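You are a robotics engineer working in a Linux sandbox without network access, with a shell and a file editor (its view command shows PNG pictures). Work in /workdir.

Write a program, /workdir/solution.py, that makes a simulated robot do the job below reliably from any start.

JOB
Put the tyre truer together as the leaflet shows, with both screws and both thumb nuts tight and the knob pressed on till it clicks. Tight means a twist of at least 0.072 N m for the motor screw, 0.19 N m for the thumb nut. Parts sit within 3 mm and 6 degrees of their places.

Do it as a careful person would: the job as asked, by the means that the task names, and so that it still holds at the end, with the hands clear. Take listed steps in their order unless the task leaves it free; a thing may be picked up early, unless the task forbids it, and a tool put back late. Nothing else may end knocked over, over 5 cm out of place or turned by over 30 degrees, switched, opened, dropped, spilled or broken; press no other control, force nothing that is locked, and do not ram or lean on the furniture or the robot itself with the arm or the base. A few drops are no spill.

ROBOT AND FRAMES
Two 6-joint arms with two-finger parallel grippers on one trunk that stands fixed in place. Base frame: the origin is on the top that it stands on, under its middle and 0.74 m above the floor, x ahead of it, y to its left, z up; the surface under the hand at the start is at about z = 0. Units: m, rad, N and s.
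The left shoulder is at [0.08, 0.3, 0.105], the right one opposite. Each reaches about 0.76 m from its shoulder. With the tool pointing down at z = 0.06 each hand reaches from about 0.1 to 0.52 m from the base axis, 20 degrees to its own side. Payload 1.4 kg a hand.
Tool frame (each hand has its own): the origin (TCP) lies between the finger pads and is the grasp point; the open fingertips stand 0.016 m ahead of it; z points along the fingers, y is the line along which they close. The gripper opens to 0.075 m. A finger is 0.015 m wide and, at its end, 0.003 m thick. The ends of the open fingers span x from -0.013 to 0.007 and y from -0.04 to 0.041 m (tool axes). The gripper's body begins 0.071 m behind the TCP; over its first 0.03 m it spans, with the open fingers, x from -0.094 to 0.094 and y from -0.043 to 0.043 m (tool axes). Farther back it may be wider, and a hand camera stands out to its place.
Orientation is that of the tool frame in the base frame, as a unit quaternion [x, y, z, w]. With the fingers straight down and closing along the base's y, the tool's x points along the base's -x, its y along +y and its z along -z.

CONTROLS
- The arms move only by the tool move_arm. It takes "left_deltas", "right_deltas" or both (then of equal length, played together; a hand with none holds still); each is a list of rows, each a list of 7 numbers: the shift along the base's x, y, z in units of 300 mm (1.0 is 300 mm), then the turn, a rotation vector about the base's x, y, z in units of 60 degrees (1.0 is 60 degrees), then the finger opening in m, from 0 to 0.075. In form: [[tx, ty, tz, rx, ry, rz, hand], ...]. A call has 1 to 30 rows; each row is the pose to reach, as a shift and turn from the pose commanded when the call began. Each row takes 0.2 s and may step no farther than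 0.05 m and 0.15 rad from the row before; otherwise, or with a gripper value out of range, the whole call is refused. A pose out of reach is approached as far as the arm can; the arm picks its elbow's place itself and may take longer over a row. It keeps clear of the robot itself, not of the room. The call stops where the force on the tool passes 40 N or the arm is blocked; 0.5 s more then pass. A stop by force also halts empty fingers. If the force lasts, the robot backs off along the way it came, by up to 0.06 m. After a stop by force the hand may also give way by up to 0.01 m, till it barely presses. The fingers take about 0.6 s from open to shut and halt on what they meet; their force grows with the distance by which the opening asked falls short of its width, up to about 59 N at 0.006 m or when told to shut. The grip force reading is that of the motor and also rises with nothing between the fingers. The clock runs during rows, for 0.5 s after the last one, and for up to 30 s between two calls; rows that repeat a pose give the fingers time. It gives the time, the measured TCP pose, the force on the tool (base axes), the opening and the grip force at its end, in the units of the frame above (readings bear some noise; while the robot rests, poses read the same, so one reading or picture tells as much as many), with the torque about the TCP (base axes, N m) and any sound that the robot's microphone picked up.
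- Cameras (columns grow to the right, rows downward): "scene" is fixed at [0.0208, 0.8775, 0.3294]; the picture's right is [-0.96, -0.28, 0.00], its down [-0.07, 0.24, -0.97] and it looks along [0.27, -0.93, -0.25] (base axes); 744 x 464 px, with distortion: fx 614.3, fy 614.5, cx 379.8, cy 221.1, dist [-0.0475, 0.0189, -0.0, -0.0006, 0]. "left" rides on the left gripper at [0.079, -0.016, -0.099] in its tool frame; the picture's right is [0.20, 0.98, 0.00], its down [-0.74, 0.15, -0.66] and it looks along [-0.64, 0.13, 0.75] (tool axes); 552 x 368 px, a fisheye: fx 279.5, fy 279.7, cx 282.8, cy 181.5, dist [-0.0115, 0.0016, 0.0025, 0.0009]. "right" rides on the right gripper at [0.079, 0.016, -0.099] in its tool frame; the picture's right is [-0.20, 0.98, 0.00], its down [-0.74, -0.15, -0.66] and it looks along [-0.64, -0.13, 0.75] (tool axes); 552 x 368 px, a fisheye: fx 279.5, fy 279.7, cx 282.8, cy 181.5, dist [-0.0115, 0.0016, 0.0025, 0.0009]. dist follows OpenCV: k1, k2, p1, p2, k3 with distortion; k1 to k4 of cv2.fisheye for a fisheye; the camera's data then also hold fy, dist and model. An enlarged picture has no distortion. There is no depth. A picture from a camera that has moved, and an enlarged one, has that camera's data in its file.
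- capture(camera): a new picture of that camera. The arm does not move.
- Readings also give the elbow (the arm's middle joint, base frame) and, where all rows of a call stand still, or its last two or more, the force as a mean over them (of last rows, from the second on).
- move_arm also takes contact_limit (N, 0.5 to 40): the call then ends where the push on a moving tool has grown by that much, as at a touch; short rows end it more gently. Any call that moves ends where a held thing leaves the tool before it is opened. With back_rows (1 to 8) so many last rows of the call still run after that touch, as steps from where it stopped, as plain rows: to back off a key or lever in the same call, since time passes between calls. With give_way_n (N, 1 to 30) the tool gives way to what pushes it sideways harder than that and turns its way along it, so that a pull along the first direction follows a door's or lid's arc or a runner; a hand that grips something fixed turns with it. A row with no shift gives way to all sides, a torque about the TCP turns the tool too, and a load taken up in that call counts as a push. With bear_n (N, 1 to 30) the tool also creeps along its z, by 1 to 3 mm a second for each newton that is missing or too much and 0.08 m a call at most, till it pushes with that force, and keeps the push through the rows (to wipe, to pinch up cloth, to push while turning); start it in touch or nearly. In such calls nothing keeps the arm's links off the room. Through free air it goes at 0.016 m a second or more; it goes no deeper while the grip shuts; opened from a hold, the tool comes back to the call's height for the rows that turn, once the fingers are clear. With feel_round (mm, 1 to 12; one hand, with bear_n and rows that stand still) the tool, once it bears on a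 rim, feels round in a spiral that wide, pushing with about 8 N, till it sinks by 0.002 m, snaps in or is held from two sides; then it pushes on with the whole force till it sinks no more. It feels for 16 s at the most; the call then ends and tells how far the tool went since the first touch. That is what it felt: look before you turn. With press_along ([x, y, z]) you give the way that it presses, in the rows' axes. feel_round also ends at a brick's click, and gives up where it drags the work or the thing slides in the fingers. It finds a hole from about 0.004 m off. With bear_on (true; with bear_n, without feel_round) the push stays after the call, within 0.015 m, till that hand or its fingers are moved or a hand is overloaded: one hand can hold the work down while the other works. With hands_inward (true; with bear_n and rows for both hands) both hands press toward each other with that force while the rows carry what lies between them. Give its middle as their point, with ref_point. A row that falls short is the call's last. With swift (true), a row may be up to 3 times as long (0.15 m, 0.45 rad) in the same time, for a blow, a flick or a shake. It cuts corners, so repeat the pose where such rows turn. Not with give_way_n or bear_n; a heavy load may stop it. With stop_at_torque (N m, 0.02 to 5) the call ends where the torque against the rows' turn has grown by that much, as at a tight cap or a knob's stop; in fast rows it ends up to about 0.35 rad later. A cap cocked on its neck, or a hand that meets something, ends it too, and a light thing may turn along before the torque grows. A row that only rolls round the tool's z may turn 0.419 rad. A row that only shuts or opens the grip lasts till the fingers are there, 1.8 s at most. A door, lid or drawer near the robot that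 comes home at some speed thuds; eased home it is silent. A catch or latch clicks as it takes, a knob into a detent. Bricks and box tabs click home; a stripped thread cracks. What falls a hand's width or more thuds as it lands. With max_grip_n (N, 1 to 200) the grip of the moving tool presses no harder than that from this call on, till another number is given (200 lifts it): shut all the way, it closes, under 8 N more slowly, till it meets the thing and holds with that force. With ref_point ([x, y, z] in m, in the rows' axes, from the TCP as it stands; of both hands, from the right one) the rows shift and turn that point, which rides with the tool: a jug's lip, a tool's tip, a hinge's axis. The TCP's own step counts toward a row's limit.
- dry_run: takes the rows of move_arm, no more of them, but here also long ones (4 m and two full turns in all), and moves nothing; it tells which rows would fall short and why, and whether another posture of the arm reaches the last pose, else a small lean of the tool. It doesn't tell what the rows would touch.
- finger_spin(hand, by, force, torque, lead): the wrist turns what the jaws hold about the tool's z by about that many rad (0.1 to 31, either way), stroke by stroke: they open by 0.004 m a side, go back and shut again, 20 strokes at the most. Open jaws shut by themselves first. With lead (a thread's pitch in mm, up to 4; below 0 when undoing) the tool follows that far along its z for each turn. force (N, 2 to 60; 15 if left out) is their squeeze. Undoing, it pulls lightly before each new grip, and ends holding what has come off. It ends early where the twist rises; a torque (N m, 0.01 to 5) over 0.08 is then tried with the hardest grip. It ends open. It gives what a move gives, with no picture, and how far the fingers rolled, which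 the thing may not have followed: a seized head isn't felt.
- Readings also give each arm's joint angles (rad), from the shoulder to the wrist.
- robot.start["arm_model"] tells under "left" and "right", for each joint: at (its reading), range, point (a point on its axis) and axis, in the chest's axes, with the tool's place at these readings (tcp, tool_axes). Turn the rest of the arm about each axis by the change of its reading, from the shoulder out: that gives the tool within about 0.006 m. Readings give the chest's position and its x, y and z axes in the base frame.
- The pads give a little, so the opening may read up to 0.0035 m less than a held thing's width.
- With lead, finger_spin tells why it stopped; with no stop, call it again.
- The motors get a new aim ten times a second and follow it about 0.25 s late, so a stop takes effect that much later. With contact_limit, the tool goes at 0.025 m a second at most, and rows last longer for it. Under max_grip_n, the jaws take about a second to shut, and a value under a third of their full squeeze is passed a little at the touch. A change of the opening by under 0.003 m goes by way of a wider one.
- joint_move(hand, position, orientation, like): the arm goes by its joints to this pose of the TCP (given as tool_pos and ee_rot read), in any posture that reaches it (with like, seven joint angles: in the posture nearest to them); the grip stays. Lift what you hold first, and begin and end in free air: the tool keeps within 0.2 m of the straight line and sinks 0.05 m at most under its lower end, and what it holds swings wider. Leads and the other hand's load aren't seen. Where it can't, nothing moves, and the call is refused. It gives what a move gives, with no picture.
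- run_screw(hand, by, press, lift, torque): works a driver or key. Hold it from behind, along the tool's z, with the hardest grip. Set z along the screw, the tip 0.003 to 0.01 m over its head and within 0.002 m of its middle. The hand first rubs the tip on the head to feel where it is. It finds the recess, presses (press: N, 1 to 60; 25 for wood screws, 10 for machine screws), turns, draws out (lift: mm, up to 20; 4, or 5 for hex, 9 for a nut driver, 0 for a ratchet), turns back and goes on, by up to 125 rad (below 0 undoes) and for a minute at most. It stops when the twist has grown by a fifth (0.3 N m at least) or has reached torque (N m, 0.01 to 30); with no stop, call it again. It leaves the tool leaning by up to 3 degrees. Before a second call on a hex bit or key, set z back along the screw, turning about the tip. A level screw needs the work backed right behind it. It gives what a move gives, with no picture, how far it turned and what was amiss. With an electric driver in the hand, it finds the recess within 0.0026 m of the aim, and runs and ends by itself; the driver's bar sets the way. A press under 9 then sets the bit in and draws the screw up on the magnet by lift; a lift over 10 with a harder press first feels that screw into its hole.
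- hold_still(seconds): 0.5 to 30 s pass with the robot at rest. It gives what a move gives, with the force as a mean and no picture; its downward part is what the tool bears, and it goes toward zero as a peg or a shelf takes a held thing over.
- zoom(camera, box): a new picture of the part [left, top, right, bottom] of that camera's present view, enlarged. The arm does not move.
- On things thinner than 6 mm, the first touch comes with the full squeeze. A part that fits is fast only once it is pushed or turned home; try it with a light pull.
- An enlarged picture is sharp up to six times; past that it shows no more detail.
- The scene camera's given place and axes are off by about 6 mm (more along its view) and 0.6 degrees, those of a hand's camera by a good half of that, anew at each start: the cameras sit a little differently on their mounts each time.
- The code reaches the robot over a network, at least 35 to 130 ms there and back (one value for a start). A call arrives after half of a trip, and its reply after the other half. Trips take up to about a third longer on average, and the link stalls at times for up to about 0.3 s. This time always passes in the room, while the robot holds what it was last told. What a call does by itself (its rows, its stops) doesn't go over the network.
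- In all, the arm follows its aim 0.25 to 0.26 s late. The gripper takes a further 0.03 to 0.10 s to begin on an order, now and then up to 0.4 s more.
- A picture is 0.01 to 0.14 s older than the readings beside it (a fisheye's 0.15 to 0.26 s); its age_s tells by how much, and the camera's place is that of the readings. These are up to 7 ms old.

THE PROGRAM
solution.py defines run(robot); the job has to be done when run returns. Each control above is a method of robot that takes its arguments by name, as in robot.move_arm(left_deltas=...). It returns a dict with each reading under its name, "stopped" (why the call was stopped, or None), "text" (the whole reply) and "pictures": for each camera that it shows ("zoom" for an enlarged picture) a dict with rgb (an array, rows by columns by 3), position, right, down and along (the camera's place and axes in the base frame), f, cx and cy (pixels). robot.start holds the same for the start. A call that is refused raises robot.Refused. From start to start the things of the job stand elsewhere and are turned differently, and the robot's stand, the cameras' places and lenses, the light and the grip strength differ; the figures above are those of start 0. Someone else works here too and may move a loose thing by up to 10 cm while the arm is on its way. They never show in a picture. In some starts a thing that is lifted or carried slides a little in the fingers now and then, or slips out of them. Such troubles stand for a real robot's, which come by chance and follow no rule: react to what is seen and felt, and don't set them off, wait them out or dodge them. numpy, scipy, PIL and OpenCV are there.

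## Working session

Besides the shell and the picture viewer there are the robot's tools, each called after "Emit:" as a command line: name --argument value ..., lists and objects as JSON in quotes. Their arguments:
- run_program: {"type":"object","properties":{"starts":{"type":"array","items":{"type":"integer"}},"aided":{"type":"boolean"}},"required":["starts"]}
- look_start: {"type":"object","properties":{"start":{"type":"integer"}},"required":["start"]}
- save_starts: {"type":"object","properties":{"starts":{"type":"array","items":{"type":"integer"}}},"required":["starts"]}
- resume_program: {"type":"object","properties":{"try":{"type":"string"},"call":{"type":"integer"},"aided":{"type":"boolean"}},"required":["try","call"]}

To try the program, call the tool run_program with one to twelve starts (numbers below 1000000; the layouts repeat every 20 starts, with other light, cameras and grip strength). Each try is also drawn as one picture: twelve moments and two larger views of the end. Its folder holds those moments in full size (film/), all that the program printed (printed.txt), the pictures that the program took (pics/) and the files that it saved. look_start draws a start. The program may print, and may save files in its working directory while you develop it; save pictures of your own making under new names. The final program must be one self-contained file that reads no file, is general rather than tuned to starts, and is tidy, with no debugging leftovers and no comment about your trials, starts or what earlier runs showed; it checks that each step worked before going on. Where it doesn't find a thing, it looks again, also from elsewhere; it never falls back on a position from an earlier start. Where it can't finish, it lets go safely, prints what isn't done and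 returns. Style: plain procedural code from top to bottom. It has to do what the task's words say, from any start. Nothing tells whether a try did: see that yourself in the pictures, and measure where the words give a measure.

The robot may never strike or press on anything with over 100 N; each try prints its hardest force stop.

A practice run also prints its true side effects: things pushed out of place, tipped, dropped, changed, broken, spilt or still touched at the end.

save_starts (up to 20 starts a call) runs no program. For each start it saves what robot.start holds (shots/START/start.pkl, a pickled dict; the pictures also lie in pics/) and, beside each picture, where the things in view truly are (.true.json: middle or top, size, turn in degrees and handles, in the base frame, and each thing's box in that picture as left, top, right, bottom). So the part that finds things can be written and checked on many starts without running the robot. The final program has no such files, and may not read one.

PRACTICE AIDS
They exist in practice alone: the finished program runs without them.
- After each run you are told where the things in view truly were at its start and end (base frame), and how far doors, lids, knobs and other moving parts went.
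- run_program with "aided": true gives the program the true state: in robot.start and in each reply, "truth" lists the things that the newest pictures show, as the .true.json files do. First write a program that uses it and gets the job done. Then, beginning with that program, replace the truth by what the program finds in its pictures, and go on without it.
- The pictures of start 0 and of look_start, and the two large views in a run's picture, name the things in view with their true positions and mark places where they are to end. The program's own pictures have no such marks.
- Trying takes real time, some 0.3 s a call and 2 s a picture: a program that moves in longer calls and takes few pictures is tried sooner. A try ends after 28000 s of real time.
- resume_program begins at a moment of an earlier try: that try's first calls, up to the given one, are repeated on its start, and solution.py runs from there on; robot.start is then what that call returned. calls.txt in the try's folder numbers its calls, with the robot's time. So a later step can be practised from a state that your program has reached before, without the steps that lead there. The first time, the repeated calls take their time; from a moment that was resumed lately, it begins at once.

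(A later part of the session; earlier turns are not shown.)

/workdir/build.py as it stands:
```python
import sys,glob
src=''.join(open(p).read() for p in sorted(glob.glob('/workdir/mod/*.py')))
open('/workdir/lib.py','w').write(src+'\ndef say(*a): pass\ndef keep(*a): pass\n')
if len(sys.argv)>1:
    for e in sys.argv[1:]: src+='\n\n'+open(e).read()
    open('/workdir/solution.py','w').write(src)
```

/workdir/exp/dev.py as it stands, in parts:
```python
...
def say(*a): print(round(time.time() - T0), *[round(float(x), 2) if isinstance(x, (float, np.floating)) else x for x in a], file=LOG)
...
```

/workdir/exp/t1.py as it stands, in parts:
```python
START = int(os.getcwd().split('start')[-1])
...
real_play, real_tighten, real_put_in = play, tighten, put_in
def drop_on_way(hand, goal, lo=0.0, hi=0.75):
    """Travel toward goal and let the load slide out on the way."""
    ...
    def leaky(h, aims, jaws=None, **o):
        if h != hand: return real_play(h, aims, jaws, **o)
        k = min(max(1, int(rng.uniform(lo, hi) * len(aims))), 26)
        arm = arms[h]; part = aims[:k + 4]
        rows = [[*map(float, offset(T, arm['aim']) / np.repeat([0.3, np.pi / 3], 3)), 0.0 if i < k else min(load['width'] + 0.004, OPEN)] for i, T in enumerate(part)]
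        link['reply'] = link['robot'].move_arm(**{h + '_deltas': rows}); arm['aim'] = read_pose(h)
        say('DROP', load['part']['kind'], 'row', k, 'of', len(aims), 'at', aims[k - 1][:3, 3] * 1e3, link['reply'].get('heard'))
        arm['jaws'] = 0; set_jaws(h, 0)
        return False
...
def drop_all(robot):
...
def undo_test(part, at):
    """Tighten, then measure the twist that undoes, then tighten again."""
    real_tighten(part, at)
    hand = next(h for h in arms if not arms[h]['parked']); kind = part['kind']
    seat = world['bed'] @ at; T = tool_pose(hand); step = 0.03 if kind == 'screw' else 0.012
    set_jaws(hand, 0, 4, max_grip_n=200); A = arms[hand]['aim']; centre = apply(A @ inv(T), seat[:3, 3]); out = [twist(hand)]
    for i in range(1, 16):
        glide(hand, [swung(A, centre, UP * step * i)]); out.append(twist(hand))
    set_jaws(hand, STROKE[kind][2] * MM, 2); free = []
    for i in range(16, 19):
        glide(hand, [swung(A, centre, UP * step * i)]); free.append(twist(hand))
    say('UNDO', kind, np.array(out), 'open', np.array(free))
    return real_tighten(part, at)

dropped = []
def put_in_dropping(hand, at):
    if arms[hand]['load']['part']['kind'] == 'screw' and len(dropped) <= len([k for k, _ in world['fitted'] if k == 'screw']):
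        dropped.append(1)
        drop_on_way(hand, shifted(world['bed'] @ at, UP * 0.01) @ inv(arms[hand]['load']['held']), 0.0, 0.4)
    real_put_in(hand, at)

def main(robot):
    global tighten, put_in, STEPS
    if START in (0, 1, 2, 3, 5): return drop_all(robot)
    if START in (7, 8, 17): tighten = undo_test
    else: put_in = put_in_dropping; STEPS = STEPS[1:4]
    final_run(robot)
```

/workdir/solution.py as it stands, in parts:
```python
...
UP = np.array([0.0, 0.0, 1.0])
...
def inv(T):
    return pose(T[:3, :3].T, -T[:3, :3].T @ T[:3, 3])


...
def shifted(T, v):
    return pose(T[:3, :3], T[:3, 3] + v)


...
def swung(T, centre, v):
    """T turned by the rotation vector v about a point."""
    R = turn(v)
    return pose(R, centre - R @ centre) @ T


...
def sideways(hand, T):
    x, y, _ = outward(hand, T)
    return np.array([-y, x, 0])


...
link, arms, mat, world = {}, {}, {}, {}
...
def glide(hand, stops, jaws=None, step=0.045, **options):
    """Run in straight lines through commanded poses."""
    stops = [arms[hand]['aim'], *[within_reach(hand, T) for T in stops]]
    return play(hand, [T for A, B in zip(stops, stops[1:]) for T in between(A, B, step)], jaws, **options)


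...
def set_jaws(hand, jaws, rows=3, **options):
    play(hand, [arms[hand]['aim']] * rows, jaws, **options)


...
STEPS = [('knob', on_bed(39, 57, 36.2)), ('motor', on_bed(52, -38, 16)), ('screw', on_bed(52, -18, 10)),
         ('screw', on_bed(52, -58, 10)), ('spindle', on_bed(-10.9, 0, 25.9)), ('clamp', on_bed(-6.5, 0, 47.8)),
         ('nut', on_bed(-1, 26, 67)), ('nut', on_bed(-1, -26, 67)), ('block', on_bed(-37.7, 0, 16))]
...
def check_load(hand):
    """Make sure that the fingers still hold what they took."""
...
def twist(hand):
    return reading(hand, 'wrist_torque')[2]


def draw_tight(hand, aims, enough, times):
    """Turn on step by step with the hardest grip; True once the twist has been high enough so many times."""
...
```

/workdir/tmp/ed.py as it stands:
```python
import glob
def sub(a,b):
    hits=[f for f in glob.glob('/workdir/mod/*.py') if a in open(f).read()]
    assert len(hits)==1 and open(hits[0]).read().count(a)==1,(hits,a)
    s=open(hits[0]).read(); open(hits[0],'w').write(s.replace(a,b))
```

```bash
cd /workdir/tmp; python - <<'EOF'
from ed import sub
sub('''# The squeeze (N) for running a part down and the twist (N m) that ends a stroke; then, for drawing it tight,
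# the angle of a step, the twist over that of free running that is enough, and how often it has to be felt.
TWIST = {'screw': (55, 0.1, 0.1, 0.09, 3), 'nut': (30, 0.15, 0.025, 0.27, 1)}''',
'''# The squeeze (N) for running a part down and the twist (N m) that ends a stroke; then, for drawing it tight,
# the angle of a step and the twist over that of free running that is enough.
TWIST = {'screw': (55, 0.1, 0.1, 0.11), 'nut': (30, 0.15, 0.035, 0.31)}''')
sub('''def draw_tight(hand, aims, enough, times):
    """Turn on step by step with the hardest grip; True once the twist has been high enough so many times."""
    set_jaws(hand, 0, 2, max_grip_n=200)
    for aim in aims:''','''def draw_tight(hand, aims, enough):
    """Turn on step by step with the hardest grip; True once the twist, over four steps, is high enough."""
    set_jaws(hand, 0, 2, max_grip_n=200)
    twists = []
    for aim in aims:''')
sub('''        times -= twist(hand) > enough
        if not times:
            return True''','''        twists.append(twist(hand))
        if sum(twists[-4:]) / 4 > enough:
            return True''')
sub("squeeze, ending, step, enough, times = TWIST[kind]","squeeze, ending, step, enough = TWIST[kind]")
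sub("np.median(free) + enough, times), False","np.median(free) + enough), False")
EOF
cd ..; python - <<'EOF'
s=open('exp/t1.py').read()
s=s.replace("arm['jaws'] = 0; set_jaws(h, 0)","real_play(h, [arm['aim']] * 3, 0)")
s=s.replace("""    real_tighten(part, at)
    hand =""","""    real_tighten(part, at)
    if part['kind'] != 'nut': return True
    hand =""")
s=s.replace("""    say('UNDO', kind, np.array(out), 'open', np.array(free))
""","""    say('UNDO', kind, np.array(out), 'open', np.array(free))
    if START == 26 and len(world['fitted']) == 7: TWIST['nut'] = (30, 0.15, 0.035, 0.5)
""")
s=s.replace("if START in (0, 1, 2, 3, 5): return drop_all(robot)\n    if START in (7, 8, 17): tighten = undo_test","if START in (0, 1, 2, 3, 5): return drop_all(robot)\n    if START in (25, 26, 27): tighten = undo_test")
s=s.replace("else: put_in = put_in_dropping; STEPS = STEPS[1:4]","else: put_in = put_in_dropping; STEPS = STEPS[1:4]; tighten = lambda part, at: True")
open('exp/t1.py','w').write(s)
EOF
python build.py exp/dev.py exp/t1.py; tail -52 solution.py | head -22
```

```text
        rows = [[*map(float, offset(T, arm['aim']) / np.repeat([0.3, np.pi / 3], 3)), 0.0 if i < k else min(load['width'] + 0.004, OPEN)] for i, T in enumerate(part)]
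        link['reply'] = link['robot'].move_arm(**{h + '_deltas': rows}); arm['aim'] = read_pose(h)
        say('DROP', load['part']['kind'], 'row', k, 'of', len(aims), 'at', aims[k - 1][:3, 3] * 1e3, link['reply'].get('heard'))
        real_play(h, [arm['aim']] * 3, 0)
        return False
    use(hand); play = leaky
    try: hover_over(hand, goal)
    finally: play = real_play

def drop_all(robot):
    connect(robot); search_all(first_look()); checkpoint('survey')
    for kind, at in STEPS:
        try:
            part = next(p for p in world['loose'] if p['kind'] == kind)
            hand, i, (_, G, opening), (_, H, _), stage = plan(part, world['bed'] @ at)
            if not take(hand, part, GRASPS[kind][i]['width'], G, opening) and not take(hand, part, GRASPS[kind][i]['width'], G, opening): continue
            world['loose'] = [p for p in world['loose'] if p is not part]
            drop_on_way(hand, shifted(world['bed'] @ at if stage is None else stage, UP * 0.01) @ H)
        except (Trouble, StopIteration) as t: say('T', t)
    free_hands()
    pics = [pic for hand in SIDE for pic in tour(hand, VIEWS, 0.17)]
    world.update(bed=None, loose=[]); spot_things(pics, SURE, True); checkpoint('after')
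```

```bash
cd /workdir; python - <<'EOF'
s=open('exp/t1.py').read()
s=s.replace("""        drop_on_way(hand, shifted(world['bed'] @ at, UP * 0.01) @ inv(arms[hand]['load']['held']), 0.0, 0.4)
""","""        A = shifted(arms[hand]['aim'], UP * 0.02); glide(hand, [A])
        B = swung(A, A[:3, 3], -0.9 * sideways(hand, A)); glide(hand, [shifted(B, UP * 0.01)] * 2)
        set_jaws(hand, 0.016); glide(hand, [shifted(A, UP * 0.03)]); set_jaws(hand, 0); say('DROP'); check_load(hand)
""")
open('exp/t1.py','w').write(s)
EOF
python build.py exp/dev.py exp/t1.py; python -m pyflakes solution.py 2>/dev/null | head
```

```text
(no output)
```

Emit:
run_program --starts '[0,1,2,3,5,25,26,27,9,10,11,12]'

```text
start 0: the program ran to its end; ended at 362 s after 233 calls; force stops 0; side effects: none; picture: runs/038_start0/film.png
truly, at the start (base frame, m): truer motor middle [0.389, 0.254, 0.027], turned 161.0 degrees; wheel spindle middle [0.475, -0.292, 0.021], turned -177.0 degrees; spindle clamp middle [0.195, 0.158, 0.013], turned 172.0 degrees; abrasive block middle [0.274, -0.212, 0.025], turned -9.0 degrees; motor screw middle [0.464, 0.151, 0.014], turned 57.0 degrees; motor screw middle [0.291, 0.353, 0.014], turned 135.0 degrees; thumb nut middle [0.357, -0.308, 0.013], turned -19.0 degrees; thumb nut middle [0.458, -0.184, 0.013], turned -9.0 degrees; speed knob middle [0.255, 0.203, 0.014], turned -146.0 degrees; stubby screwdriver middle [0.389, 0.371, 0.054], turned 76.0 degrees; truer bed middle [0.378, 0.075, 0.043], turned -90.0 degrees; truer work board middle [0.37, 0.075, 0.02], turned -90.0 degrees; truer leaflet middle [0.645, 0.058, 0.133], turned -91.0 degrees
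truly, at the end (base frame, m): truer motor middle [0.389, 0.254, 0.027], turned 160.0 degrees; wheel spindle middle [0.431, -0.118, 0.021], turned 154.0 degrees; spindle clamp middle [0.283, 0.093, 0.016], turned -122.0 degrees; abrasive block middle [0.27, -0.175, 0.025], turned -25.0 degrees; motor screw middle [0.462, 0.152, 0.014], turned 57.0 degrees; motor screw middle [0.289, 0.353, 0.014], turned 135.0 degrees; thumb nut middle [0.357, -0.224, 0.013], turned -22.0 degrees; thumb nut middle [0.486, -0.109, 0.013], turned 154.0 degrees; speed knob middle [0.304, 0.203, 0.02], turned 168.0 degrees; stubby screwdriver middle [0.388, 0.371, 0.054], turned 73.0 degrees; truer work board middle [0.37, 0.075, 0.02], turned -90.0 degrees; truer bed middle [0.378, 0.075, 0.043], turned -90.0 degrees

start 1: the program ran to its end; ended at 376 s after 238 calls; force stops 0; side effects: none; picture: runs/038_start1/film.png
truly, at the start (base frame, m): truer motor middle [0.424, 0.092, 0.027], turned -116.0 degrees; wheel spindle middle [0.434, -0.346, 0.021], turned 173.0 degrees; spindle clamp middle [0.434, -0.229, 0.016], turned -99.0 degrees; abrasive block middle [0.218, -0.372, 0.025], turned -63.0 degrees; motor screw middle [0.26, 0.244, 0.014], turned 44.0 degrees; thumb nut middle [0.206, -0.012, 0.013], turned 77.0 degrees; thumb nut middle [0.343, -0.348, 0.013], turned 126.0 degrees; speed knob middle [0.167, -0.086, 0.014], turned -151.0 degrees; stubby screwdriver middle [0.339, 0.221, 0.054], turned 76.0 degrees; truer bed middle [0.328, -0.075, 0.043], turned -90.0 degrees; truer work board middle [0.32, -0.075, 0.02], turned -90.0 degrees; truer leaflet middle [0.592, -0.075, 0.133], turned -90.0 degrees
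truly, at the end (base frame, m): truer motor middle [0.202, -0.098, 0.035], turned -117.0 degrees; wheel spindle middle [0.435, -0.343, 0.021], turned 174.0 degrees; spindle clamp middle [0.423, -0.148, 0.016], turned -102.0 degrees; abrasive block middle [0.225, -0.362, 0.025], turned -66.0 degrees; motor screw middle [0.26, 0.244, 0.014], turned 44.0 degrees; motor screw middle [0.327, -0.172, 0.01], turned 1.0 degrees; thumb nut middle [0.346, -0.206, 0.013], turned 96.0 degrees; speed knob middle [0.165, -0.086, 0.014], turned -151.0 degrees; stubby screwdriver middle [0.339, 0.221, 0.054], turned 74.0 degrees; truer bed middle [0.328, -0.075, 0.043], turned -90.0 degrees; truer work board middle [0.32, -0.075, 0.02], turned -90.0 degrees; red tape gun middle [0.149, 0.742, 0.029], turned 2.0 degrees

start 2: the program ran to its end; ended at 371 s after 247 calls; force stops 0; side effects: none; picture: runs/038_start2/film.png
truly, at the start (base frame, m): truer motor middle [0.459, 0.155, 0.027], turned 45.0 degrees; wheel spindle middle [0.488, -0.146, 0.021], turned -88.0 degrees; spindle clamp middle [0.229, -0.284, 0.016], turned 153.0 degrees; abrasive block middle [0.188, -0.138, 0.024], turned -152.0 degrees; motor screw middle [0.511, 0.081, 0.014], turned 45.0 degrees; motor screw middle [0.273, -0.063, 0.014], turned 131.0 degrees; thumb nut middle [0.256, 0.077, 0.013], turned -94.0 degrees; thumb nut middle [0.425, -0.424, 0.013], turned 68.0 degrees; speed knob middle [0.283, 0.258, 0.014], turned -144.0 degrees; stubby screwdriver middle [0.389, 0.271, 0.054], turned 76.0 degrees; truer bed middle [0.378, -0.025, 0.043], turned -90.0 degrees; truer work board middle [0.37, -0.025, 0.02], turned -90.0 degrees; truer leaflet middle [0.645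, 0.002, 0.133], turned -90.0 degrees
truly, at the end (base frame, m): truer motor middle [0.46, 0.155, 0.027], turned 45.0 degrees; wheel spindle middle [0.486, -0.146, 0.021], turned -87.0 degrees; spindle clamp middle [0.298, -0.208, 0.016], turned -159.0 degrees; abrasive block middle [0.19, -0.139, 0.024], turned -146.0 degrees; motor screw middle [0.474, 0.019, 0.014], turned 45.0 degrees; thumb nut middle [0.254, 0.079, 0.013], turned -94.0 degrees; thumb nut middle [0.423, -0.422, 0.013], turned 68.0 degrees; speed knob middle [0.287, 0.253, 0.014], turned -158.0 degrees; stubby screwdriver middle [0.388, 0.271, 0.054], turned 72.0 degrees; red tape gun middle [0.199, 0.792, 0.029], turned 2.0 degrees; truer bed middle [0.378, -0.025, 0.043], turned -90.0 degrees; truer work board middle [0.37, -0.025, 0.02], turned -90.0 degrees

start 3: the program ran to its end; ended at 381 s after 252 calls; force stops 0; side effects: none; picture: runs/038_start3/film.png
truly, at the start (base frame, m): truer motor middle [0.284, 0.218, 0.027], turned -28.0 degrees; wheel spindle middle [0.483, -0.254, 0.021], turned 49.0 degrees; spindle clamp middle [0.27, -0.246, 0.016], turned -33.0 degrees; abrasive block middle [0.459, -0.383, 0.025], turned 68.0 degrees; motor screw middle [0.375, 0.114, 0.014], turned 92.0 degrees; motor screw middle [0.52, 0.145, 0.014], turned 63.0 degrees; thumb nut middle [0.234, -0.137, 0.013], turned 95.0 degrees; thumb nut middle [0.504, -0.014, 0.013], turned 73.0 degrees; speed knob middle [0.221, 0.142, 0.014], turned 84.0 degrees; stubby screwdriver middle [0.388, 0.271, 0.054], turned 64.0 degrees; truer bed middle [0.378, -0.025, 0.043], turned -90.0 degrees; truer work board middle [0.37, -0.025, 0.02], turned -90.0 degrees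; truer leaflet middle [0.642, -0.025, 0.133], turned -90.0 degrees
truly, at the end (base frame, m): truer motor middle [0.282, 0.218, 0.027], turned -28.0 degrees; wheel spindle middle [0.726, -0.44, 0.015], turned 75.0 degrees; spindle clamp middle [0.273, -0.237, 0.016], turned -47.0 degrees; abrasive block middle [0.435, -0.219, 0.028], turned -177.0 degrees; motor screw middle [0.422, 0.025, 0.05], turned 92.0 degrees; motor screw middle [0.509, 0.084, 0.014], turned 54.0 degrees; thumb nut middle [0.232, -0.138, 0.013], turned 95.0 degrees; thumb nut middle [0.501, -0.015, 0.013], turned 72.0 degrees; speed knob middle [0.22, 0.143, 0.014], turned 83.0 degrees; stubby screwdriver middle [0.388, 0.271, 0.054], turned 63.0 degrees; red tape gun middle [0.199, 0.792, 0.029], turned 2.0 degrees; truer work board middle [0.37, -0.025, 0.02], turned -90.0 degrees; truer bed middle [0.378, -0.025, 0.043], turned -90.0 degrees

start 5: the program ran to its end; ended at 370 s after 236 calls; force stops 0; side effects: none; picture: runs/038_start5/film.png
truly, at the start (base frame, m): truer motor middle [0.351, 0.213, 0.027], turned -170.0 degrees; wheel spindle middle [0.157, 0.045, 0.021], turned -106.0 degrees; spindle clamp middle [0.26, -0.216, 0.016], turned -117.0 degrees; abrasive block middle [0.427, -0.088, 0.025], turned -121.0 degrees; motor screw middle [0.438, 0.043, 0.014], turned -66.0 degrees; motor screw middle [0.262, 0.401, 0.014], turned 30.0 degrees; thumb nut middle [0.429, 0.19, 0.013], turned 155.0 degrees; thumb nut middle [0.167, -0.186, 0.013], turned 144.0 degrees; speed knob middle [0.406, 0.327, 0.014], turned -104.0 degrees; stubby screwdriver middle [0.339, 0.371, 0.054], turned 76.0 degrees; truer bed middle [0.328, 0.075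, 0.043], turned -90.0 degrees; truer work board middle [0.32, 0.075, 0.02], turned -90.0 degrees; truer leaflet middle [0.592, 0.075, 0.133], turned -90.0 degrees
truly, at the end (base frame, m): truer motor middle [0.379, 0.179, 0.042], turned -84.0 degrees; wheel spindle middle [-0.009, 0.083, 0.015], turned -101.0 degrees; spindle clamp middle [0.255, -0.217, 0.016], turned -116.0 degrees; abrasive block middle [0.426, -0.089, 0.025], turned -121.0 degrees; motor screw middle [0.414, 0.052, 0.009], turned -115.0 degrees; motor screw middle [0.278, 0.402, 0.01], turned 1.0 degrees; thumb nut middle [0.43, 0.191, 0.013], turned 156.0 degrees; thumb nut middle [0.169, -0.18, 0.013], turned 143.0 degrees; speed knob middle [0.411, 0.25, 0.017], turned 67.0 degrees; stubby screwdriver middle [0.339, 0.371, 0.054], turned 71.0 degrees; truer work board middle [0.32, 0.075, 0.02], turned -90.0 degrees; truer bed middle [0.328, 0.075, 0.043], turned -90.0 degrees

start 25: the program ran to its end; ended at 1464 s after 853 calls; force stops 0; side effects: none; picture: runs/038_start25/film.png
truly, at the start (base frame, m): truer motor middle [0.351, 0.213, 0.027], turned -170.0 degrees; wheel spindle middle [0.157, 0.045, 0.021], turned -106.0 degrees; spindle clamp middle [0.26, -0.216, 0.016], turned -117.0 degrees; abrasive block middle [0.427, -0.088, 0.025], turned -121.0 degrees; motor screw middle [0.438, 0.043, 0.014], turned -66.0 degrees; motor screw middle [0.262, 0.401, 0.014], turned 30.0 degrees; thumb nut middle [0.429, 0.19, 0.013], turned 155.0 degrees; thumb nut middle [0.167, -0.186, 0.013], turned 144.0 degrees; speed knob middle [0.406, 0.327, 0.014], turned -104.0 degrees; stubby screwdriver middle [0.339, 0.371, 0.054], turned 76.0 degrees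; truer bed middle [0.328, 0.075, 0.043], turned -90.0 degrees; truer work board middle [0.32, 0.075, 0.02], turned -90.0 degrees; truer leaflet middle [0.592, 0.075, 0.133], turned -90.0 degrees
truly, at the end (base frame, m): truer motor middle [0.358, 0.039, 0.043], turned -93.0 degrees; wheel spindle middle [0.316, 0.075, 0.048], turned -93.0 degrees; spindle clamp middle [0.321, 0.075, 0.063], turned -93.0 degrees; abrasive block middle [0.292, 0.076, 0.041], turned -94.0 degrees; motor screw middle [0.378, 0.054, 0.023], turned 171.0 degrees; motor screw middle [0.376, 0.014, 0.023], turned -13.0 degrees; thumb nut middle [0.328, 0.101, 0.08], turned 149.0 degrees; thumb nut middle [0.325, 0.049, 0.08], turned -88.0 degrees; speed knob middle [0.37, 0.129, 0.05], turned 178.0 degrees; stubby screwdriver middle [0.337, 0.371, 0.054], turned 22.0 degrees; truer work board middle [0.32, 0.075, 0.02], turned -90.0 degrees; truer bed middle [0.327, 0.075, 0.043], turned -93.0 degrees

start 26: the program ran to its end; ended at 1738 s after 1050 calls; force stops 0; side effects: none; picture: runs/038_start26/film.png
truly, at the start (base frame, m): truer motor middle [0.382, 0.135, 0.027], turned 170.0 degrees; wheel spindle middle [0.351, -0.231, 0.021], turned -71.0 degrees; spindle clamp middle [0.238, -0.261, 0.016], turned -119.0 degrees; abrasive block middle [0.453, -0.337, 0.025], turned 27.0 degrees; motor screw middle [0.482, 0.163, 0.014], turned -66.0 degrees; motor screw middle [0.262, 0.047, 0.014], turned -97.0 degrees; thumb nut middle [0.493, -0.211, 0.013], turned -19.0 degrees; thumb nut middle [0.399, -0.436, 0.013], turned -116.0 degrees; speed knob middle [0.197, 0.135, 0.011], turned -101.0 degrees; stubby screwdriver middle [0.389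, 0.271, 0.054], turned 76.0 degrees; truer bed middle [0.378, -0.025, 0.043], turned -90.0 degrees; truer work board middle [0.37, -0.025, 0.02], turned -90.0 degrees; truer leaflet middle [0.648, -0.012, 0.133], turned -91.0 degrees
truly, at the end (base frame, m): truer motor middle [0.39, -0.062, 0.043], turned -128.0 degrees; wheel spindle middle [0.377, -0.009, 0.048], turned -129.0 degrees; spindle clamp middle [0.381, -0.011, 0.063], turned -129.0 degrees; abrasive block middle [0.358, 0.007, 0.041], turned -129.0 degrees; motor screw middle [0.414, -0.062, 0.023], turned 55.0 degrees; motor screw middle [0.389, -0.093, 0.023], turned 90.0 degrees; thumb nut middle [0.401, 0.005, 0.08], turned -77.0 degrees; thumb nut middle [0.368, -0.035, 0.08], turned 78.0 degrees; speed knob middle [0.452, 0.004, 0.05], turned 68.0 degrees; stubby screwdriver middle [0.387, 0.271, 0.054], turned 22.0 degrees; red tape gun middle [0.199, 0.792, 0.029], turned 2.0 degrees; truer work board middle [0.37, -0.025, 0.02], turned -90.0 degrees; truer bed middle [0.386, -0.016, 0.043], turned -129.0 degrees

start 27: the program ran to its end; ended at 1652 s after 1026 calls; force stops 0; side effects: none; picture: runs/038_start27/film.png
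truly, at the start (base frame, m): truer motor middle [0.203, 0.075, 0.027], turned 62.0 degrees; wheel spindle middle [0.39, -0.128, 0.021], turned 2.0 degrees; spindle clamp middle [0.36, -0.2, 0.016], turned 14.0 degrees; abrasive block middle [0.277, -0.273, 0.025], turned -76.0 degrees; motor screw middle [0.344, 0.305, 0.014], turned -151.0 degrees; thumb nut middle [0.495, -0.176, 0.013], turned 21.0 degrees; thumb nut middle [0.087, -0.083, 0.007], turned 23.0 degrees; speed knob middle [0.441, 0.171, 0.014], turned 5.0 degrees; stubby screwdriver middle [0.387, 0.317, 0.054], turned 66.0 degrees; truer bed middle [0.378, 0.025, 0.043], turned -90.0 degrees; truer work board middle [0.37, 0.025, 0.02], turned -90.0 degrees; truer leaflet middle [0.642, 0.025, 0.133], turned -90.0 degrees
truly, at the end (base frame, m): truer motor middle [0.404, -0.013, 0.043], turned -93.0 degrees; wheel spindle middle [0.363, 0.023, 0.048], turned -94.0 degrees; spindle clamp middle [0.368, 0.023, 0.063], turned -94.0 degrees; abrasive block middle [0.338, 0.025, 0.041], turned -94.0 degrees; motor screw middle [0.425, 0.001, 0.023], turned -9.0 degrees; thumb nut middle [0.375, 0.049, 0.08], turned 19.0 degrees; thumb nut middle [0.371, -0.003, 0.08], turned -61.0 degrees; speed knob middle [0.417, 0.077, 0.05], turned -134.0 degrees; stubby screwdriver middle [0.387, 0.316, 0.054], turned 70.0 degrees; red tape gun middle [0.199, 0.842, 0.029], turned 2.0 degrees; truer work board middle [0.37, 0.025, 0.02], turned -90.0 degrees; truer bed middle [0.374, 0.023, 0.043], turned -94.0 degrees

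start 9: the program ran to its end; ended at 808 s after 539 calls; force stops 0; side effects: none; picture: runs/038_start9/film.png
truly, at the start (base frame, m): truer motor middle [0.416, 0.141, 0.027], turned 16.0 degrees; wheel spindle middle [0.17, -0.156, 0.021], turned 57.0 degrees; spindle clamp middle [0.359, -0.443, 0.016], turned 22.0 degrees; abrasive block middle [0.376, -0.363, 0.025], turned 168.0 degrees; motor screw middle [0.425, -0.067, 0.014], turned -137.0 degrees; motor screw middle [0.227, -0.024, 0.014], turned -71.0 degrees; thumb nut middle [0.192, -0.02, 0.013], turned -106.0 degrees; thumb nut middle [0.18, -0.329, 0.013], turned -86.0 degrees; speed knob middle [0.2, 0.148, 0.014], turned -17.0 degrees; stubby screwdriver middle [0.339, 0.221, 0.054], turned 76.0 degrees; truer bed middle [0.328, -0.075, 0.043], turned -90.0 degrees; truer work board middle [0.32, -0.075, 0.02], turned -90.0 degrees; truer leaflet middle [0.592, -0.075, 0.133], turned -90.0 degrees
truly, at the end (base frame, m): truer motor middle [0.361, -0.108, 0.043], turned -90.0 degrees; wheel spindle middle [0.167, -0.154, 0.021], turned 57.0 degrees; spindle clamp middle [0.359, -0.443, 0.016], turned 22.0 degrees; abrasive block middle [0.376, -0.363, 0.025], turned 168.0 degrees; motor screw middle [0.38, -0.133, 0.028], turned 60.0 degrees; thumb nut middle [0.192, -0.02, 0.013], turned -106.0 degrees; thumb nut middle [0.18, -0.329, 0.013], turned -85.0 degrees; stubby screwdriver middle [0.338, 0.221, 0.054], turned 59.0 degrees; truer bed middle [0.328, -0.075, 0.043], turned -90.0 degrees; truer work board middle [0.32, -0.075, 0.02], turned -90.0 degrees; red tape gun middle [0.149, 0.742, 0.029], turned 2.0 degrees

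start 10: the program ran to its end; ended at 852 s after 510 calls; force stops 0; side effects: none; picture: runs/038_start10/film.png
truly, at the start (base frame, m): truer motor middle [0.421, 0.266, 0.027], turned 174.0 degrees; wheel spindle middle [0.138, -0.076, 0.016], turned 25.0 degrees; spindle clamp middle [0.274, -0.36, 0.016], turned 123.0 degrees; abrasive block middle [0.425, -0.261, 0.025], turned -147.0 degrees; motor screw middle [0.473, -0.062, 0.014], turned -179.0 degrees; motor screw middle [0.327, 0.224, 0.014], turned -11.0 degrees; thumb nut middle [0.236, -0.223, 0.013], turned -114.0 degrees; thumb nut middle [0.202, -0.157, 0.013], turned 103.0 degrees; speed knob middle [0.349, 0.178, 0.014], turned -90.0 degrees; stubby screwdriver middle [0.339, 0.321, 0.054], turned 76.0 degrees; truer bed middle [0.328, 0.025, 0.043], turned -90.0 degrees; truer work board middle [0.32, 0.025, 0.02], turned -90.0 degrees; truer leaflet middle [0.592, 0.025, 0.133], turned -90.0 degrees
truly, at the end (base frame, m): truer motor middle [0.361, -0.009, 0.043], turned -90.0 degrees; wheel spindle middle [0.137, -0.073, 0.016], turned 26.0 degrees; spindle clamp middle [0.274, -0.36, 0.016], turned 123.0 degrees; abrasive block middle [0.425, -0.261, 0.025], turned -147.0 degrees; motor screw middle [0.38, 0.007, 0.028], turned -119.0 degrees; motor screw middle [0.316, 0.217, 0.014], turned 155.0 degrees; thumb nut middle [0.236, -0.223, 0.013], turned -114.0 degrees; thumb nut middle [0.202, -0.157, 0.013], turned 103.0 degrees; speed knob middle [0.349, 0.178, 0.014], turned -90.0 degrees; stubby screwdriver middle [0.339, 0.321, 0.054], turned 83.0 degrees; truer work board middle [0.32, 0.025, 0.02], turned -90.0 degrees; truer bed middle [0.328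, 0.025, 0.043], turned -90.0 degrees
Not done: screw (the screw is not where it was).

start 11: the program ran to its end; ended at 720 s after 441 calls; force stops 0; side effects: none; picture: runs/038_start11/film.png
truly, at the start (base frame, m): truer motor middle [0.402, 0.222, 0.027], turned -4.0 degrees; wheel spindle middle [0.383, -0.226, 0.021], turned -46.0 degrees; spindle clamp middle [0.285, -0.253, 0.016], turned -63.0 degrees; abrasive block middle [0.506, -0.254, 0.025], turned -76.0 degrees; motor screw middle [0.386, 0.269, 0.014], turned -155.0 degrees; motor screw middle [0.268, 0.004, 0.014], turned 133.0 degrees; thumb nut middle [0.395, -0.334, 0.013], turned 95.0 degrees; thumb nut middle [0.262, 0.071, 0.013], turned 165.0 degrees; speed knob middle [0.244, 0.151, 0.014], turned 46.0 degrees; stubby screwdriver middle [0.389, 0.371, 0.054], turned 76.0 degrees; truer bed middle [0.378, 0.075, 0.043], turned -90.0 degrees; truer work board middle [0.37, 0.075, 0.02], turned -90.0 degrees; truer leaflet middle [0.647, 0.06, 0.133], turned -89.0 degrees
truly, at the end (base frame, m): truer motor middle [0.411, 0.042, 0.043], turned -90.0 degrees; wheel spindle middle [0.386, -0.224, 0.021], turned -46.0 degrees; spindle clamp middle [0.285, -0.253, 0.016], turned -63.0 degrees; abrasive block middle [0.506, -0.254, 0.025], turned -76.0 degrees; motor screw middle [0.43, 0.057, 0.028], turned -60.0 degrees; motor screw middle [0.43, 0.017, 0.028], turned -104.0 degrees; thumb nut middle [0.395, -0.334, 0.013], turned 95.0 degrees; thumb nut middle [0.262, 0.071, 0.013], turned 165.0 degrees; speed knob middle [0.244, 0.151, 0.014], turned 46.0 degrees; stubby screwdriver middle [0.388, 0.371, 0.054], turned 59.0 degrees; truer work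 board middle [0.37, 0.075, 0.02], turned -90.0 degrees; truer bed middle [0.378, 0.075, 0.043], turned -90.0 degrees

start 12: the program ran to its end; ended at 617 s after 403 calls; force stops 0; side effects: none; picture: runs/038_start12/film.png
truly, at the start (base frame, m): truer motor middle [0.222, 0.071, 0.027], turned -136.0 degrees; wheel spindle middle [0.485, -0.228, 0.021], turned 104.0 degrees; spindle clamp middle [0.211, -0.165, 0.013], turned -170.0 degrees; abrasive block middle [0.396, -0.403, 0.025], turned -173.0 degrees; motor screw middle [0.318, 0.256, 0.014], turned -86.0 degrees; motor screw middle [0.474, 0.174, 0.014], turned 98.0 degrees; thumb nut middle [0.228, -0.263, 0.013], turned 111.0 degrees; thumb nut middle [0.26, -0.065, 0.013], turned -118.0 degrees; speed knob middle [0.322, 0.185, 0.014], turned 127.0 degrees; stubby screwdriver middle [0.389, 0.271, 0.054], turned 76.0 degrees; truer bed middle [0.378, -0.025, 0.043], turned -90.0 degrees; truer work board middle [0.37, -0.025, 0.02], turned -90.0 degrees; truer leaflet middle [0.642, -0.025, 0.133], turned -90.0 degrees
truly, at the end (base frame, m): truer motor middle [0.411, -0.059, 0.043], turned -90.0 degrees; wheel spindle middle [0.482, -0.229, 0.021], turned 104.0 degrees; spindle clamp middle [0.211, -0.165, 0.013], turned -170.0 degrees; abrasive block middle [0.396, -0.403, 0.025], turned -173.0 degrees; motor screw middle [0.43, -0.044, 0.028], turned 111.0 degrees; motor screw middle [0.43, -0.083, 0.028], turned 29.0 degrees; thumb nut middle [0.228, -0.263, 0.013], turned 111.0 degrees; speed knob middle [0.322, 0.185, 0.014], turned 127.0 degrees; stubby screwdriver middle [0.388, 0.271, 0.054], turned 59.0 degrees; red tape gun middle [0.199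, 0.792, 0.029], turned 2.0 degrees; truer work board middle [0.37, -0.025, 0.02], turned -90.0 degrees
```

```bash
cd /workdir; cat > tmp/snug.py <<'EOF'
import re,glob,sys
for d in sorted(glob.glob(f'/workdir/runs/{sys.argv[1]}*')):
    L=open(d+'/log.txt').read().split('\n');kind=None;seq=[];a=0
    for l in L:
        m=re.search(r'PLAN (\w+)',l)
        if m:kind=m.group(1)
        m=re.search(r'      bed \[\s*(\S+)\s+(\S+)\s+(\S+?)\s*\]',l)
        if m:a+=float(m.group(3))
        m=re.search(r'snug \[\s*(\S+)\s+(\S+)\s+(\S+?)\s*\]',l)
        if m:seq.append(float(m.group(3)))
        m=re.search(r'snugged (\w+) height (\S+) free (\S+)',l)
        if m:
            if kind in sys.argv[2:]:print(d[-7:],kind,f'bed before {a:.0f}',m.group(1),m.group(2),m.group(3),' '.join(f'{int(round(x*100))}' for x in seq))
            seq=[]
        if 'UNDO' in l or 'crack' in l:print(l[:200])
    print('   bed end',round(a))
EOF
python tmp/snug.py 038_start2[567] nut screw;  for n in 9 10 11 12; do echo == $n; grep -E "DROP|TROUBLE| T |Error|PLAN|gripped|set down" runs/038_start$n/log.txt | awk '/DROP/{f=1} f' | cut -c1-150 | head -44; done
```

```text
start25 screw bed before -3 True 0.1 0.06 24 26 28
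start25 screw bed before -4 True -0.12 0.05 19 23 21 30
start25 nut bed before -6 True 0.45 0.06 19 22 17 25 28 29 44 28 44 39
1694 UNDO nut [ 0.05  0.   -0.09 -0.22 -0.28 -0.26 -0.31 -0.23 -0.27 -0.38 -0.32 -0.23 -0.25 -0.19 -0.26 -0.19] open [-0.04 -0.04 -0.01]
start25 nut bed before -4 True 0.54 0.06 18 33 21 33 28 35 43 39 32
start25 nut bed before -31 True -0.22 0.05 28 28 21 38 23 34 30 32 50
2215 UNDO nut [ 0.1   0.01 -0.05 -0.07 -0.22 -0.26 -0.23 -0.19 -0.23 -0.35 -0.22 -0.42 -0.2  -0.25 -0.26 -0.24] open [-0.02 -0.03 -0.03]
start25 nut bed before -54 True 0.06 0.06 21 26 31 31 52 36
   bed end -59
start26 screw bed before 6 True 0.22 0.05 23 19 22 19
start26 screw bed before 12 True -0.16 0.05 28 15 32
start26 nut bed before 15 True 0.42 0.07 24 21 26 23 26 21 37 37 37 43
1868 UNDO nut [ 0.05 -0.05 -0.15 -0.14 -0.21 -0.36 -0.26 -0.32 -0.33 -0.39 -0.28 -0.27 -0.27 -0.28 -0.34 -0.27] open [-0.01 -0.03 -0.02]
start26 nut bed before -5 True 0.39 0.06 11 25 37 39 37 43
start26 nut bed before -5 True 0.54 0.06 19 29 24 21 22 30 34 42 37 52
2366 UNDO nut [-0.03  0.27  0.13  0.01 -0.14 -0.21 -0.23 -0.29 -0.27 -0.31 -0.32 -0.41 -0.32 -0.35 -0.33 -0.37] open [-0.07 -0.08 -0.05]
start26 nut bed before -7 False 0.7 0.06 21 35 36 34 37 41 40 39 42 43 34 40 43 47 37 49 42 44 60 53 52 52 48 47 52 52 58 58 56
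start26 nut bed before -4 True 0.37 0.06 27 33 52 60 65 58
2664 UNDO nut [ 0.11  0.02 -0.03 -0.18 -0.11 -0.29 -0.06 -0.25 -0.18 -0.13 -0.15 -0.36 -0.22 -0.27 -0.36 -0.3 ] open [-0.05 -0.09 -0.11]
start26 nut bed before -82 True 0.48 0.06 34 58 59 62 62
   bed end -143
start27 screw bed before -33 False 1.72 0.06 8 2 5 6 8 9 9 9 6 7 5 9 8 8 8 8 10 10 9 5 7 5 8
start27 screw bed before -42 False 1.33 0.06 6 7 8 6 6 6 6 5 4 6 4 6 4 8 7 11 2 2 11 7 5 11 5
start27 screw bed before -70 False 0.63 0.06 5 1 5 10 6 6 10 11 11 10 4 10 9 4 4 7 9 6 6 9 6 8 9
start27 screw bed before -74 True 0.27 0.06 17 22 31
start27 screw bed before -61 True -0.15 0.06 18 25 30
start27 nut bed before -63 True 0.39 0.04 17 19 25 21 28 24 18 21 27 34 41 37 37
2059 UNDO nut [ 0.06 -0.06 -0.14 -0.11 -0.22 -0.28 -0.33 -0.28 -0.34 -0.25 -0.29 -0.28 -0.38 -0.27 -0.32 -0.3 ] open [ 0.   -0.05  0.  ]
start27 nut bed before -64 True 0.25 0.06 21 43 35 42 37
start27 nut bed before -62 True 0.28 0.06 11 22 27 27 26 30 33 33 43 40
2567 UNDO nut [ 0.06  0.02 -0.06 -0.26 -0.24 -0.23 -0.3  -0.3  -0.3  -0.28 -0.38 -0.24 -0.29 -0.29 -0.25 -0.27] open [-0.02 -0.01 -0.03]
start27 nut bed before -65 True 0.19 0.06 25 32 35 35 45 29 39 30 21 15 16 25 32 45 48
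   bed end -65
== 9
376 DROP
376 TROUBLE the screw slipped in the fingers
465 PLAN screw right 2 0.1 1.7 stage False t 284.1
486   gripped screw 7.8 59.6
557 PLAN screw right 13 1.8 0.5 stage [ 266.7  -197.23    8.3 ] t 336.4
574   gripped screw 7.8 60.1
593     set down [ 0.5  -0.14  0.04  0.09 -3.    2.5 ] [-0.9 -0.2  2.8]
601 PLAN screw right 10 1.1 1.1 stage [ 266.7  -292.29    6.  ] t 370.2
620   gripped screw 7.8 60.3
636     set down [-0.67  1.16 -0.31  7.77  0.85  3.02] [-0.6  0.8  2.9]
638 PLAN screw right 1 0.0 1.6 stage False t 401.6
663   gripped screw 7.8 60.0
671 DROP
671 TROUBLE the screw slipped in the fingers
750 PLAN screw right 12 0.0 0.3 stage [ 266.7  -197.23    8.3 ] t 503.9
771   gripped screw 7.8 59.8
789     set down [-0.35 -0.48 -0.05 -2.68  5.43 -1.08] [ 0.5 -0.1  3.9]
795 PLAN screw right 10 1.1 1.1 stage [ 266.7  -292.29    6.  ] t 550.8
812   gripped screw 7.8 59.8
832     set down [-0.46 -0.44 -0.15  5.81  5.31 -4.47] [-1.4 -0.1  2.9]
834 PLAN screw right 2 0.0 1.7 stage False t 579.4
838 TROUBLE the arm was stopped on its way
927 PLAN screw right 3 0.2 2.1 stage False t 656.9
964 TROUBLE the fingers did not get round the screw
1063 PLAN screw right 4 0.2 2.2 stage False t 754.3
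1089   gripped screw 7.8 59.7
== 10
326 DROP
326 TROUBLE the screw slipped in the fingers
436 PLAN screw left 2 0.1 1.9 stage False t 238.9
465   gripped screw 2.5 54.0
466 TROUBLE the fingers did not grip the screw
602 PLAN screw right 0 0.6 1.6 stage False t 358.7
624   gripped screw 7.7 54.1
662 PLAN screw left 1 0.1 2.0 stage False t 411.8
668 TROUBLE the screw is not where it was
751 PLAN screw left 3 0.2 2.5 stage False t 494.8
760 TROUBLE the screw is not where it was
836 PLAN screw left 4 0.2 2.6 stage False t 587.7
863   gripped screw 2.5 53.7
864 TROUBLE the fingers did not grip the screw
956 PLAN screw left 10 3.3 1.2 stage [195.52  85.2    6.  ] t 703.5
999   gripped screw 0.0 37.7
1001 TROUBLE the fingers did not grip the screw
1105 PLAN screw left 12 0.8 0.3 stage [261.8  253.65   8.3 ] t 818.2
1121 TROUBLE the screw is not where it was
== 11
322 DROP
322 TROUBLE the screw slipped in the fingers
437 PLAN screw left 2 0.1 2.2 stage False t 232.3
454 TROUBLE the screw is not where it was
607 PLAN screw left 11 0.1 0.4 stage [210.91   5.63   8.3 ] t 342.4
631   gripped screw 7.8 52.0
649     set down [ 0.07 -0.02 -0.25 -3.27  0.34 -2.14] [-0.3 -0.4  2.3]
656 PLAN screw right 10 1.1 1.2 stage [227.19  11.58   6.  ] t 395.2
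676   gripped screw 7.8 51.7
695     set down [-0.39 -0.26  0.05  1.45 -0.03 -3.23] [-0.7 -0.3  2.2]
698 PLAN screw left 1 0.1 2.3 stage False t 432.9
717   gripped screw 7.8 51.9
757 PLAN screw left 10 1.3 1.3 stage [264.69 -25.92   6.  ] t 481.4
771   gripped screw 7.8 51.4
788     set down [-1.18 -0.32 -0.23 -4.87  0.44 -4.12] [1.4 0.1 1.8]
790 PLAN screw left 1 0.2 2.0 stage False t 511.7
804   gripped screw 7.8 52.1
813 DROP
813 TROUBLE the screw slipped in the fingers
906 PLAN screw left 10 1.2 1.3 stage [264.69 -25.92   6.  ] t 609.1
939   gripped screw 7.8 51.9
962     set down [-0.85  0.09 -0.78  3.46  0.42 -1.09] [0.1 0.3 3. ]
970     set down [-0.13  1.12 -0.62  2.01 10.32 -0.01] [0.  0.7 3.1]
974 PLAN screw right 0 0.1 2.2 stage False t 665.2
1001   gripped screw 7.8 51.8
== 12
326 DROP
326 TROUBLE the screw slipped in the fingers
428 PLAN screw left 2 0.1 3.3 stage False t 251.7
452   gripped screw 7.7 57.0
503 PLAN screw left 11 0.8 0.4 stage [259.01  15.78   8.3 ] t 315.6
524   gripped screw 7.7 56.7
543     set down [-0.06  0.36  0.53 -0.16  3.68 -1.48] [1.2 0.9 2.2]
560 PLAN screw right 10 1.2 1.1 stage [ 264.96 -325.5     6.  ] t 352.3
581   gripped screw 7.7 56.8
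604     set down [-1.18 -0.53 -0.32 -2.06  8.67 -3.17] [-0.2  0.7  3. ]
606 PLAN screw right 0 0.0 1.4 stage False t 396.6
622   gripped screw 7.7 57.5
630 DROP
630 TROUBLE the screw slipped in the fingers
713 PLAN screw right 12 0.0 0.4 stage [259.01  15.78   8.3 ] t 489.1
730   gripped screw 7.7 57.5
745     set down [ 0.01 -0.07 -0.34  2.35  0.04 -0.05] [0.3 0.1 2.6]
751 PLAN screw right 10 1.2 1.1 stage [ 264.96 -325.5     6.  ] t 530.5
775   gripped screw 7.7 57.1
798     set down [-0.9   0.58 -0.5  -0.06  8.64 -5.48] [-0.2  1.   3.2]
802 PLAN screw right 1 0.0 1.8 stage False t 574.0
817   gripped screw 7.7 57.0
```

```bash
cd /workdir; grep -h -B7 -A3 "arm was stopped" runs/037_start9/log.txt runs/038_start9/log.txt | cut -c1-330; echo; grep -B32 "did not get round" runs/038_start9/log.txt | cut -c1-200
```

```text
420       in hand [ -0.26   0.02   0.37  -3.71 -14.24  -3.9 ] 0.74
426     line up [  2.41   1.05   0.7    4.2  -10.37  -4.13]
432     set down [ 0.66 -0.06 -0.85  0.77 -2.21 -2.52] [-0.3  0.3  2.5]
439     set down [ 0.13 -0.19 -0.54  3.5   0.47 -2.43] [-1.  -0.7  4.9]
443 PLAN motor left 3 0.2 1.8 stage False t 268.3
448 CUT None {'left hand out of reach, approached as far as the arm can': "row 13 (row 13: the arm would meet the robot's body; short by 0.002 m and 0.105 rad)"} aim [-0.53 -0.52  0.77 -0.27  0.27  1.44] read [-0.7  -0.49  0.74 -0.25  0.12 -0.26]
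448   travel left z 0.09 to [199.54 249.9   73.46] t 273.7
448 TROUBLE the arm was stopped on its way
451   travel left z 0.1 to [250.   347.89 170.  ] t 277.9
454   travel left z 0.17 to [330. 240. 170.] t 281.1
457   travel left z 0.17 to [440. 260. 170.] t 283.1
--
820   travel right z 0.08 to [ 259.53 -285.1    40.32] t 570.8
823       in hand [ -0.28  -0.02  -0.17   1.45 -21.91   1.1 ] 0.99
827     line up [  0.39  -0.69  -0.02 -12.67   0.06  -3.89]
832     set down [-0.46 -0.44 -0.15  5.81  5.31 -4.47] [-1.4 -0.1  2.9]
834 PLAN screw right 2 0.0 1.7 stage False t 579.4
838 CUT None {'right hand out of reach, approached as far as the arm can': "row 14 (row 14: the arm would meet the robot's body; short by 0.002 m and 0.07 rad)"} aim [-0.27 -0.39  0.69 -0.31  0.07 -1.41] read [ 0.33 -0.48  0.78 -0.29 -0.34  0.23]
838   travel right z 0.1 to [ 266.39 -293.53   42.36] t 584.9
838 TROUBLE the arm was stopped on its way
842   travel right z 0.1 to [ 250. -420.  170.] t 589.8
844   travel left z 0.17 to [330. 240. 170.] t 593.0
847   travel left z 0.17 to [440. 260. 170.] t 595.0

898   travel right z 0.17 to [ 240. -120.  170.] t 645.6
901   travel right z 0.17 to [220. -20. 170.] t 647.9
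904   travel right z 0.17 to [340. -20. 170.] t 650.9
908   travel right z 0.17 to [420. -80. 170.] t 653.4
912   travel right z 0.17 to [ 250. -420.  170.] t 656.9
916 found bed 0.75 [340.23 -62.12   6.  ]
917 found block 0.88 (array([ 388.23, -347.55,    6.  ]), 168, 0)
919 found spindle 0.76 (array([ 178.85, -141.33,    6.01]), -123, 0)
921 found clamp 0.89 (array([ 370.82, -430.15,    6.  ]), 22, 0)
921 found knob 0.93 (array([211.82, 160.92,   6.  ]), 0, 0)
923 found nut 0.94 (array([203.93,  -6.99,   6.  ]), 0, 0)
924 found nut 0.91 (array([ 191.88, -316.06,    6.  ]), 0, 0)
927 found screw 0.77 (array([ 267.93, -292.14,    6.  ]), 0, 0)
927 PLAN screw right 3 0.2 2.1 stage False t 656.9
937   travel right z 0.08 to [ 264.33 -292.14   41.96] t 673.9
940     look screw [ 0.1   0.43 -0.   -0.   -0.    0.  ] 0.92 True
945     line up [-0.29 -0.93 -1.87 -6.32 -2.49  2.62]
946 CUT None {'right hand out of reach, approached as far as the arm can': "row 2 (row 2: the arm would meet the robot's body; short by 0.006 m and 0.035 rad)"} aim [-0.02 -0.35  0.92 -0.86 -0.    0.0
949     look screw [-0.07 -0.15 -0.   -0.   -0.    0.  ] 0.95 True
949     at grasp [ -0.34  -1.06 -13.69  -6.48  -2.38   2.68]
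950 CUT None {'right hand out of reach, approached as far as the arm can': "row 2 (row 2: the arm would meet the robot's body; short by 0.014 m and 0.035 rad)"} aim [-0.02 -0.34  0.95 -0.89 -0.01  0.0
953     look screw [-0.03 -0.   -0.   -0.   -0.   -0.  ] 0.94 True
953     at grasp [ -0.37  -1.06 -13.64  -6.2   -2.5    2.77]
954 CUT None {'right hand out of reach, approached as far as the arm can': "row 1 (row 1: the arm would meet the robot's body; short by 0.004 m and 0.017 rad)"} aim [-0.02 -0.35  0.95 -0.9  -0.01  0.0
956     look screw [-0.01  0.   -0.   -0.   -0.   -0.  ] 0.94 True
956     at grasp [ -0.37  -1.04 -13.59  -6.23  -2.45   2.75]
957 CUT None {'right hand out of reach, approached as far as the arm can': "row 1 (row 1: the arm would meet the robot's body; short by 0.004 m and 0.035 rad)"} aim [-0.02 -0.35  0.95 -0.9  -0.02  0.0
960     look screw [ 0.07  0.   -0.   -0.   -0.    0.  ] 0.95 True
960     at grasp [ -0.27  -1.01 -13.6   -6.21  -2.79   2.85]
961 CUT None {'right hand out of reach, approached as far as the arm can': "row 1 (row 1: the arm would meet the robot's body; short by 0.005 m and 0.035 rad)"} aim [-0.02 -0.35  0.96 -0.9  -0.02  0.0
964     look screw [ 0.04  0.01 -0.   -0.   -0.    0.  ] 0.95 True
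964     at grasp [ -0.23  -0.98 -13.55  -6.33  -2.8    2.75]
964 TROUBLE the fingers did not get round the screw
```

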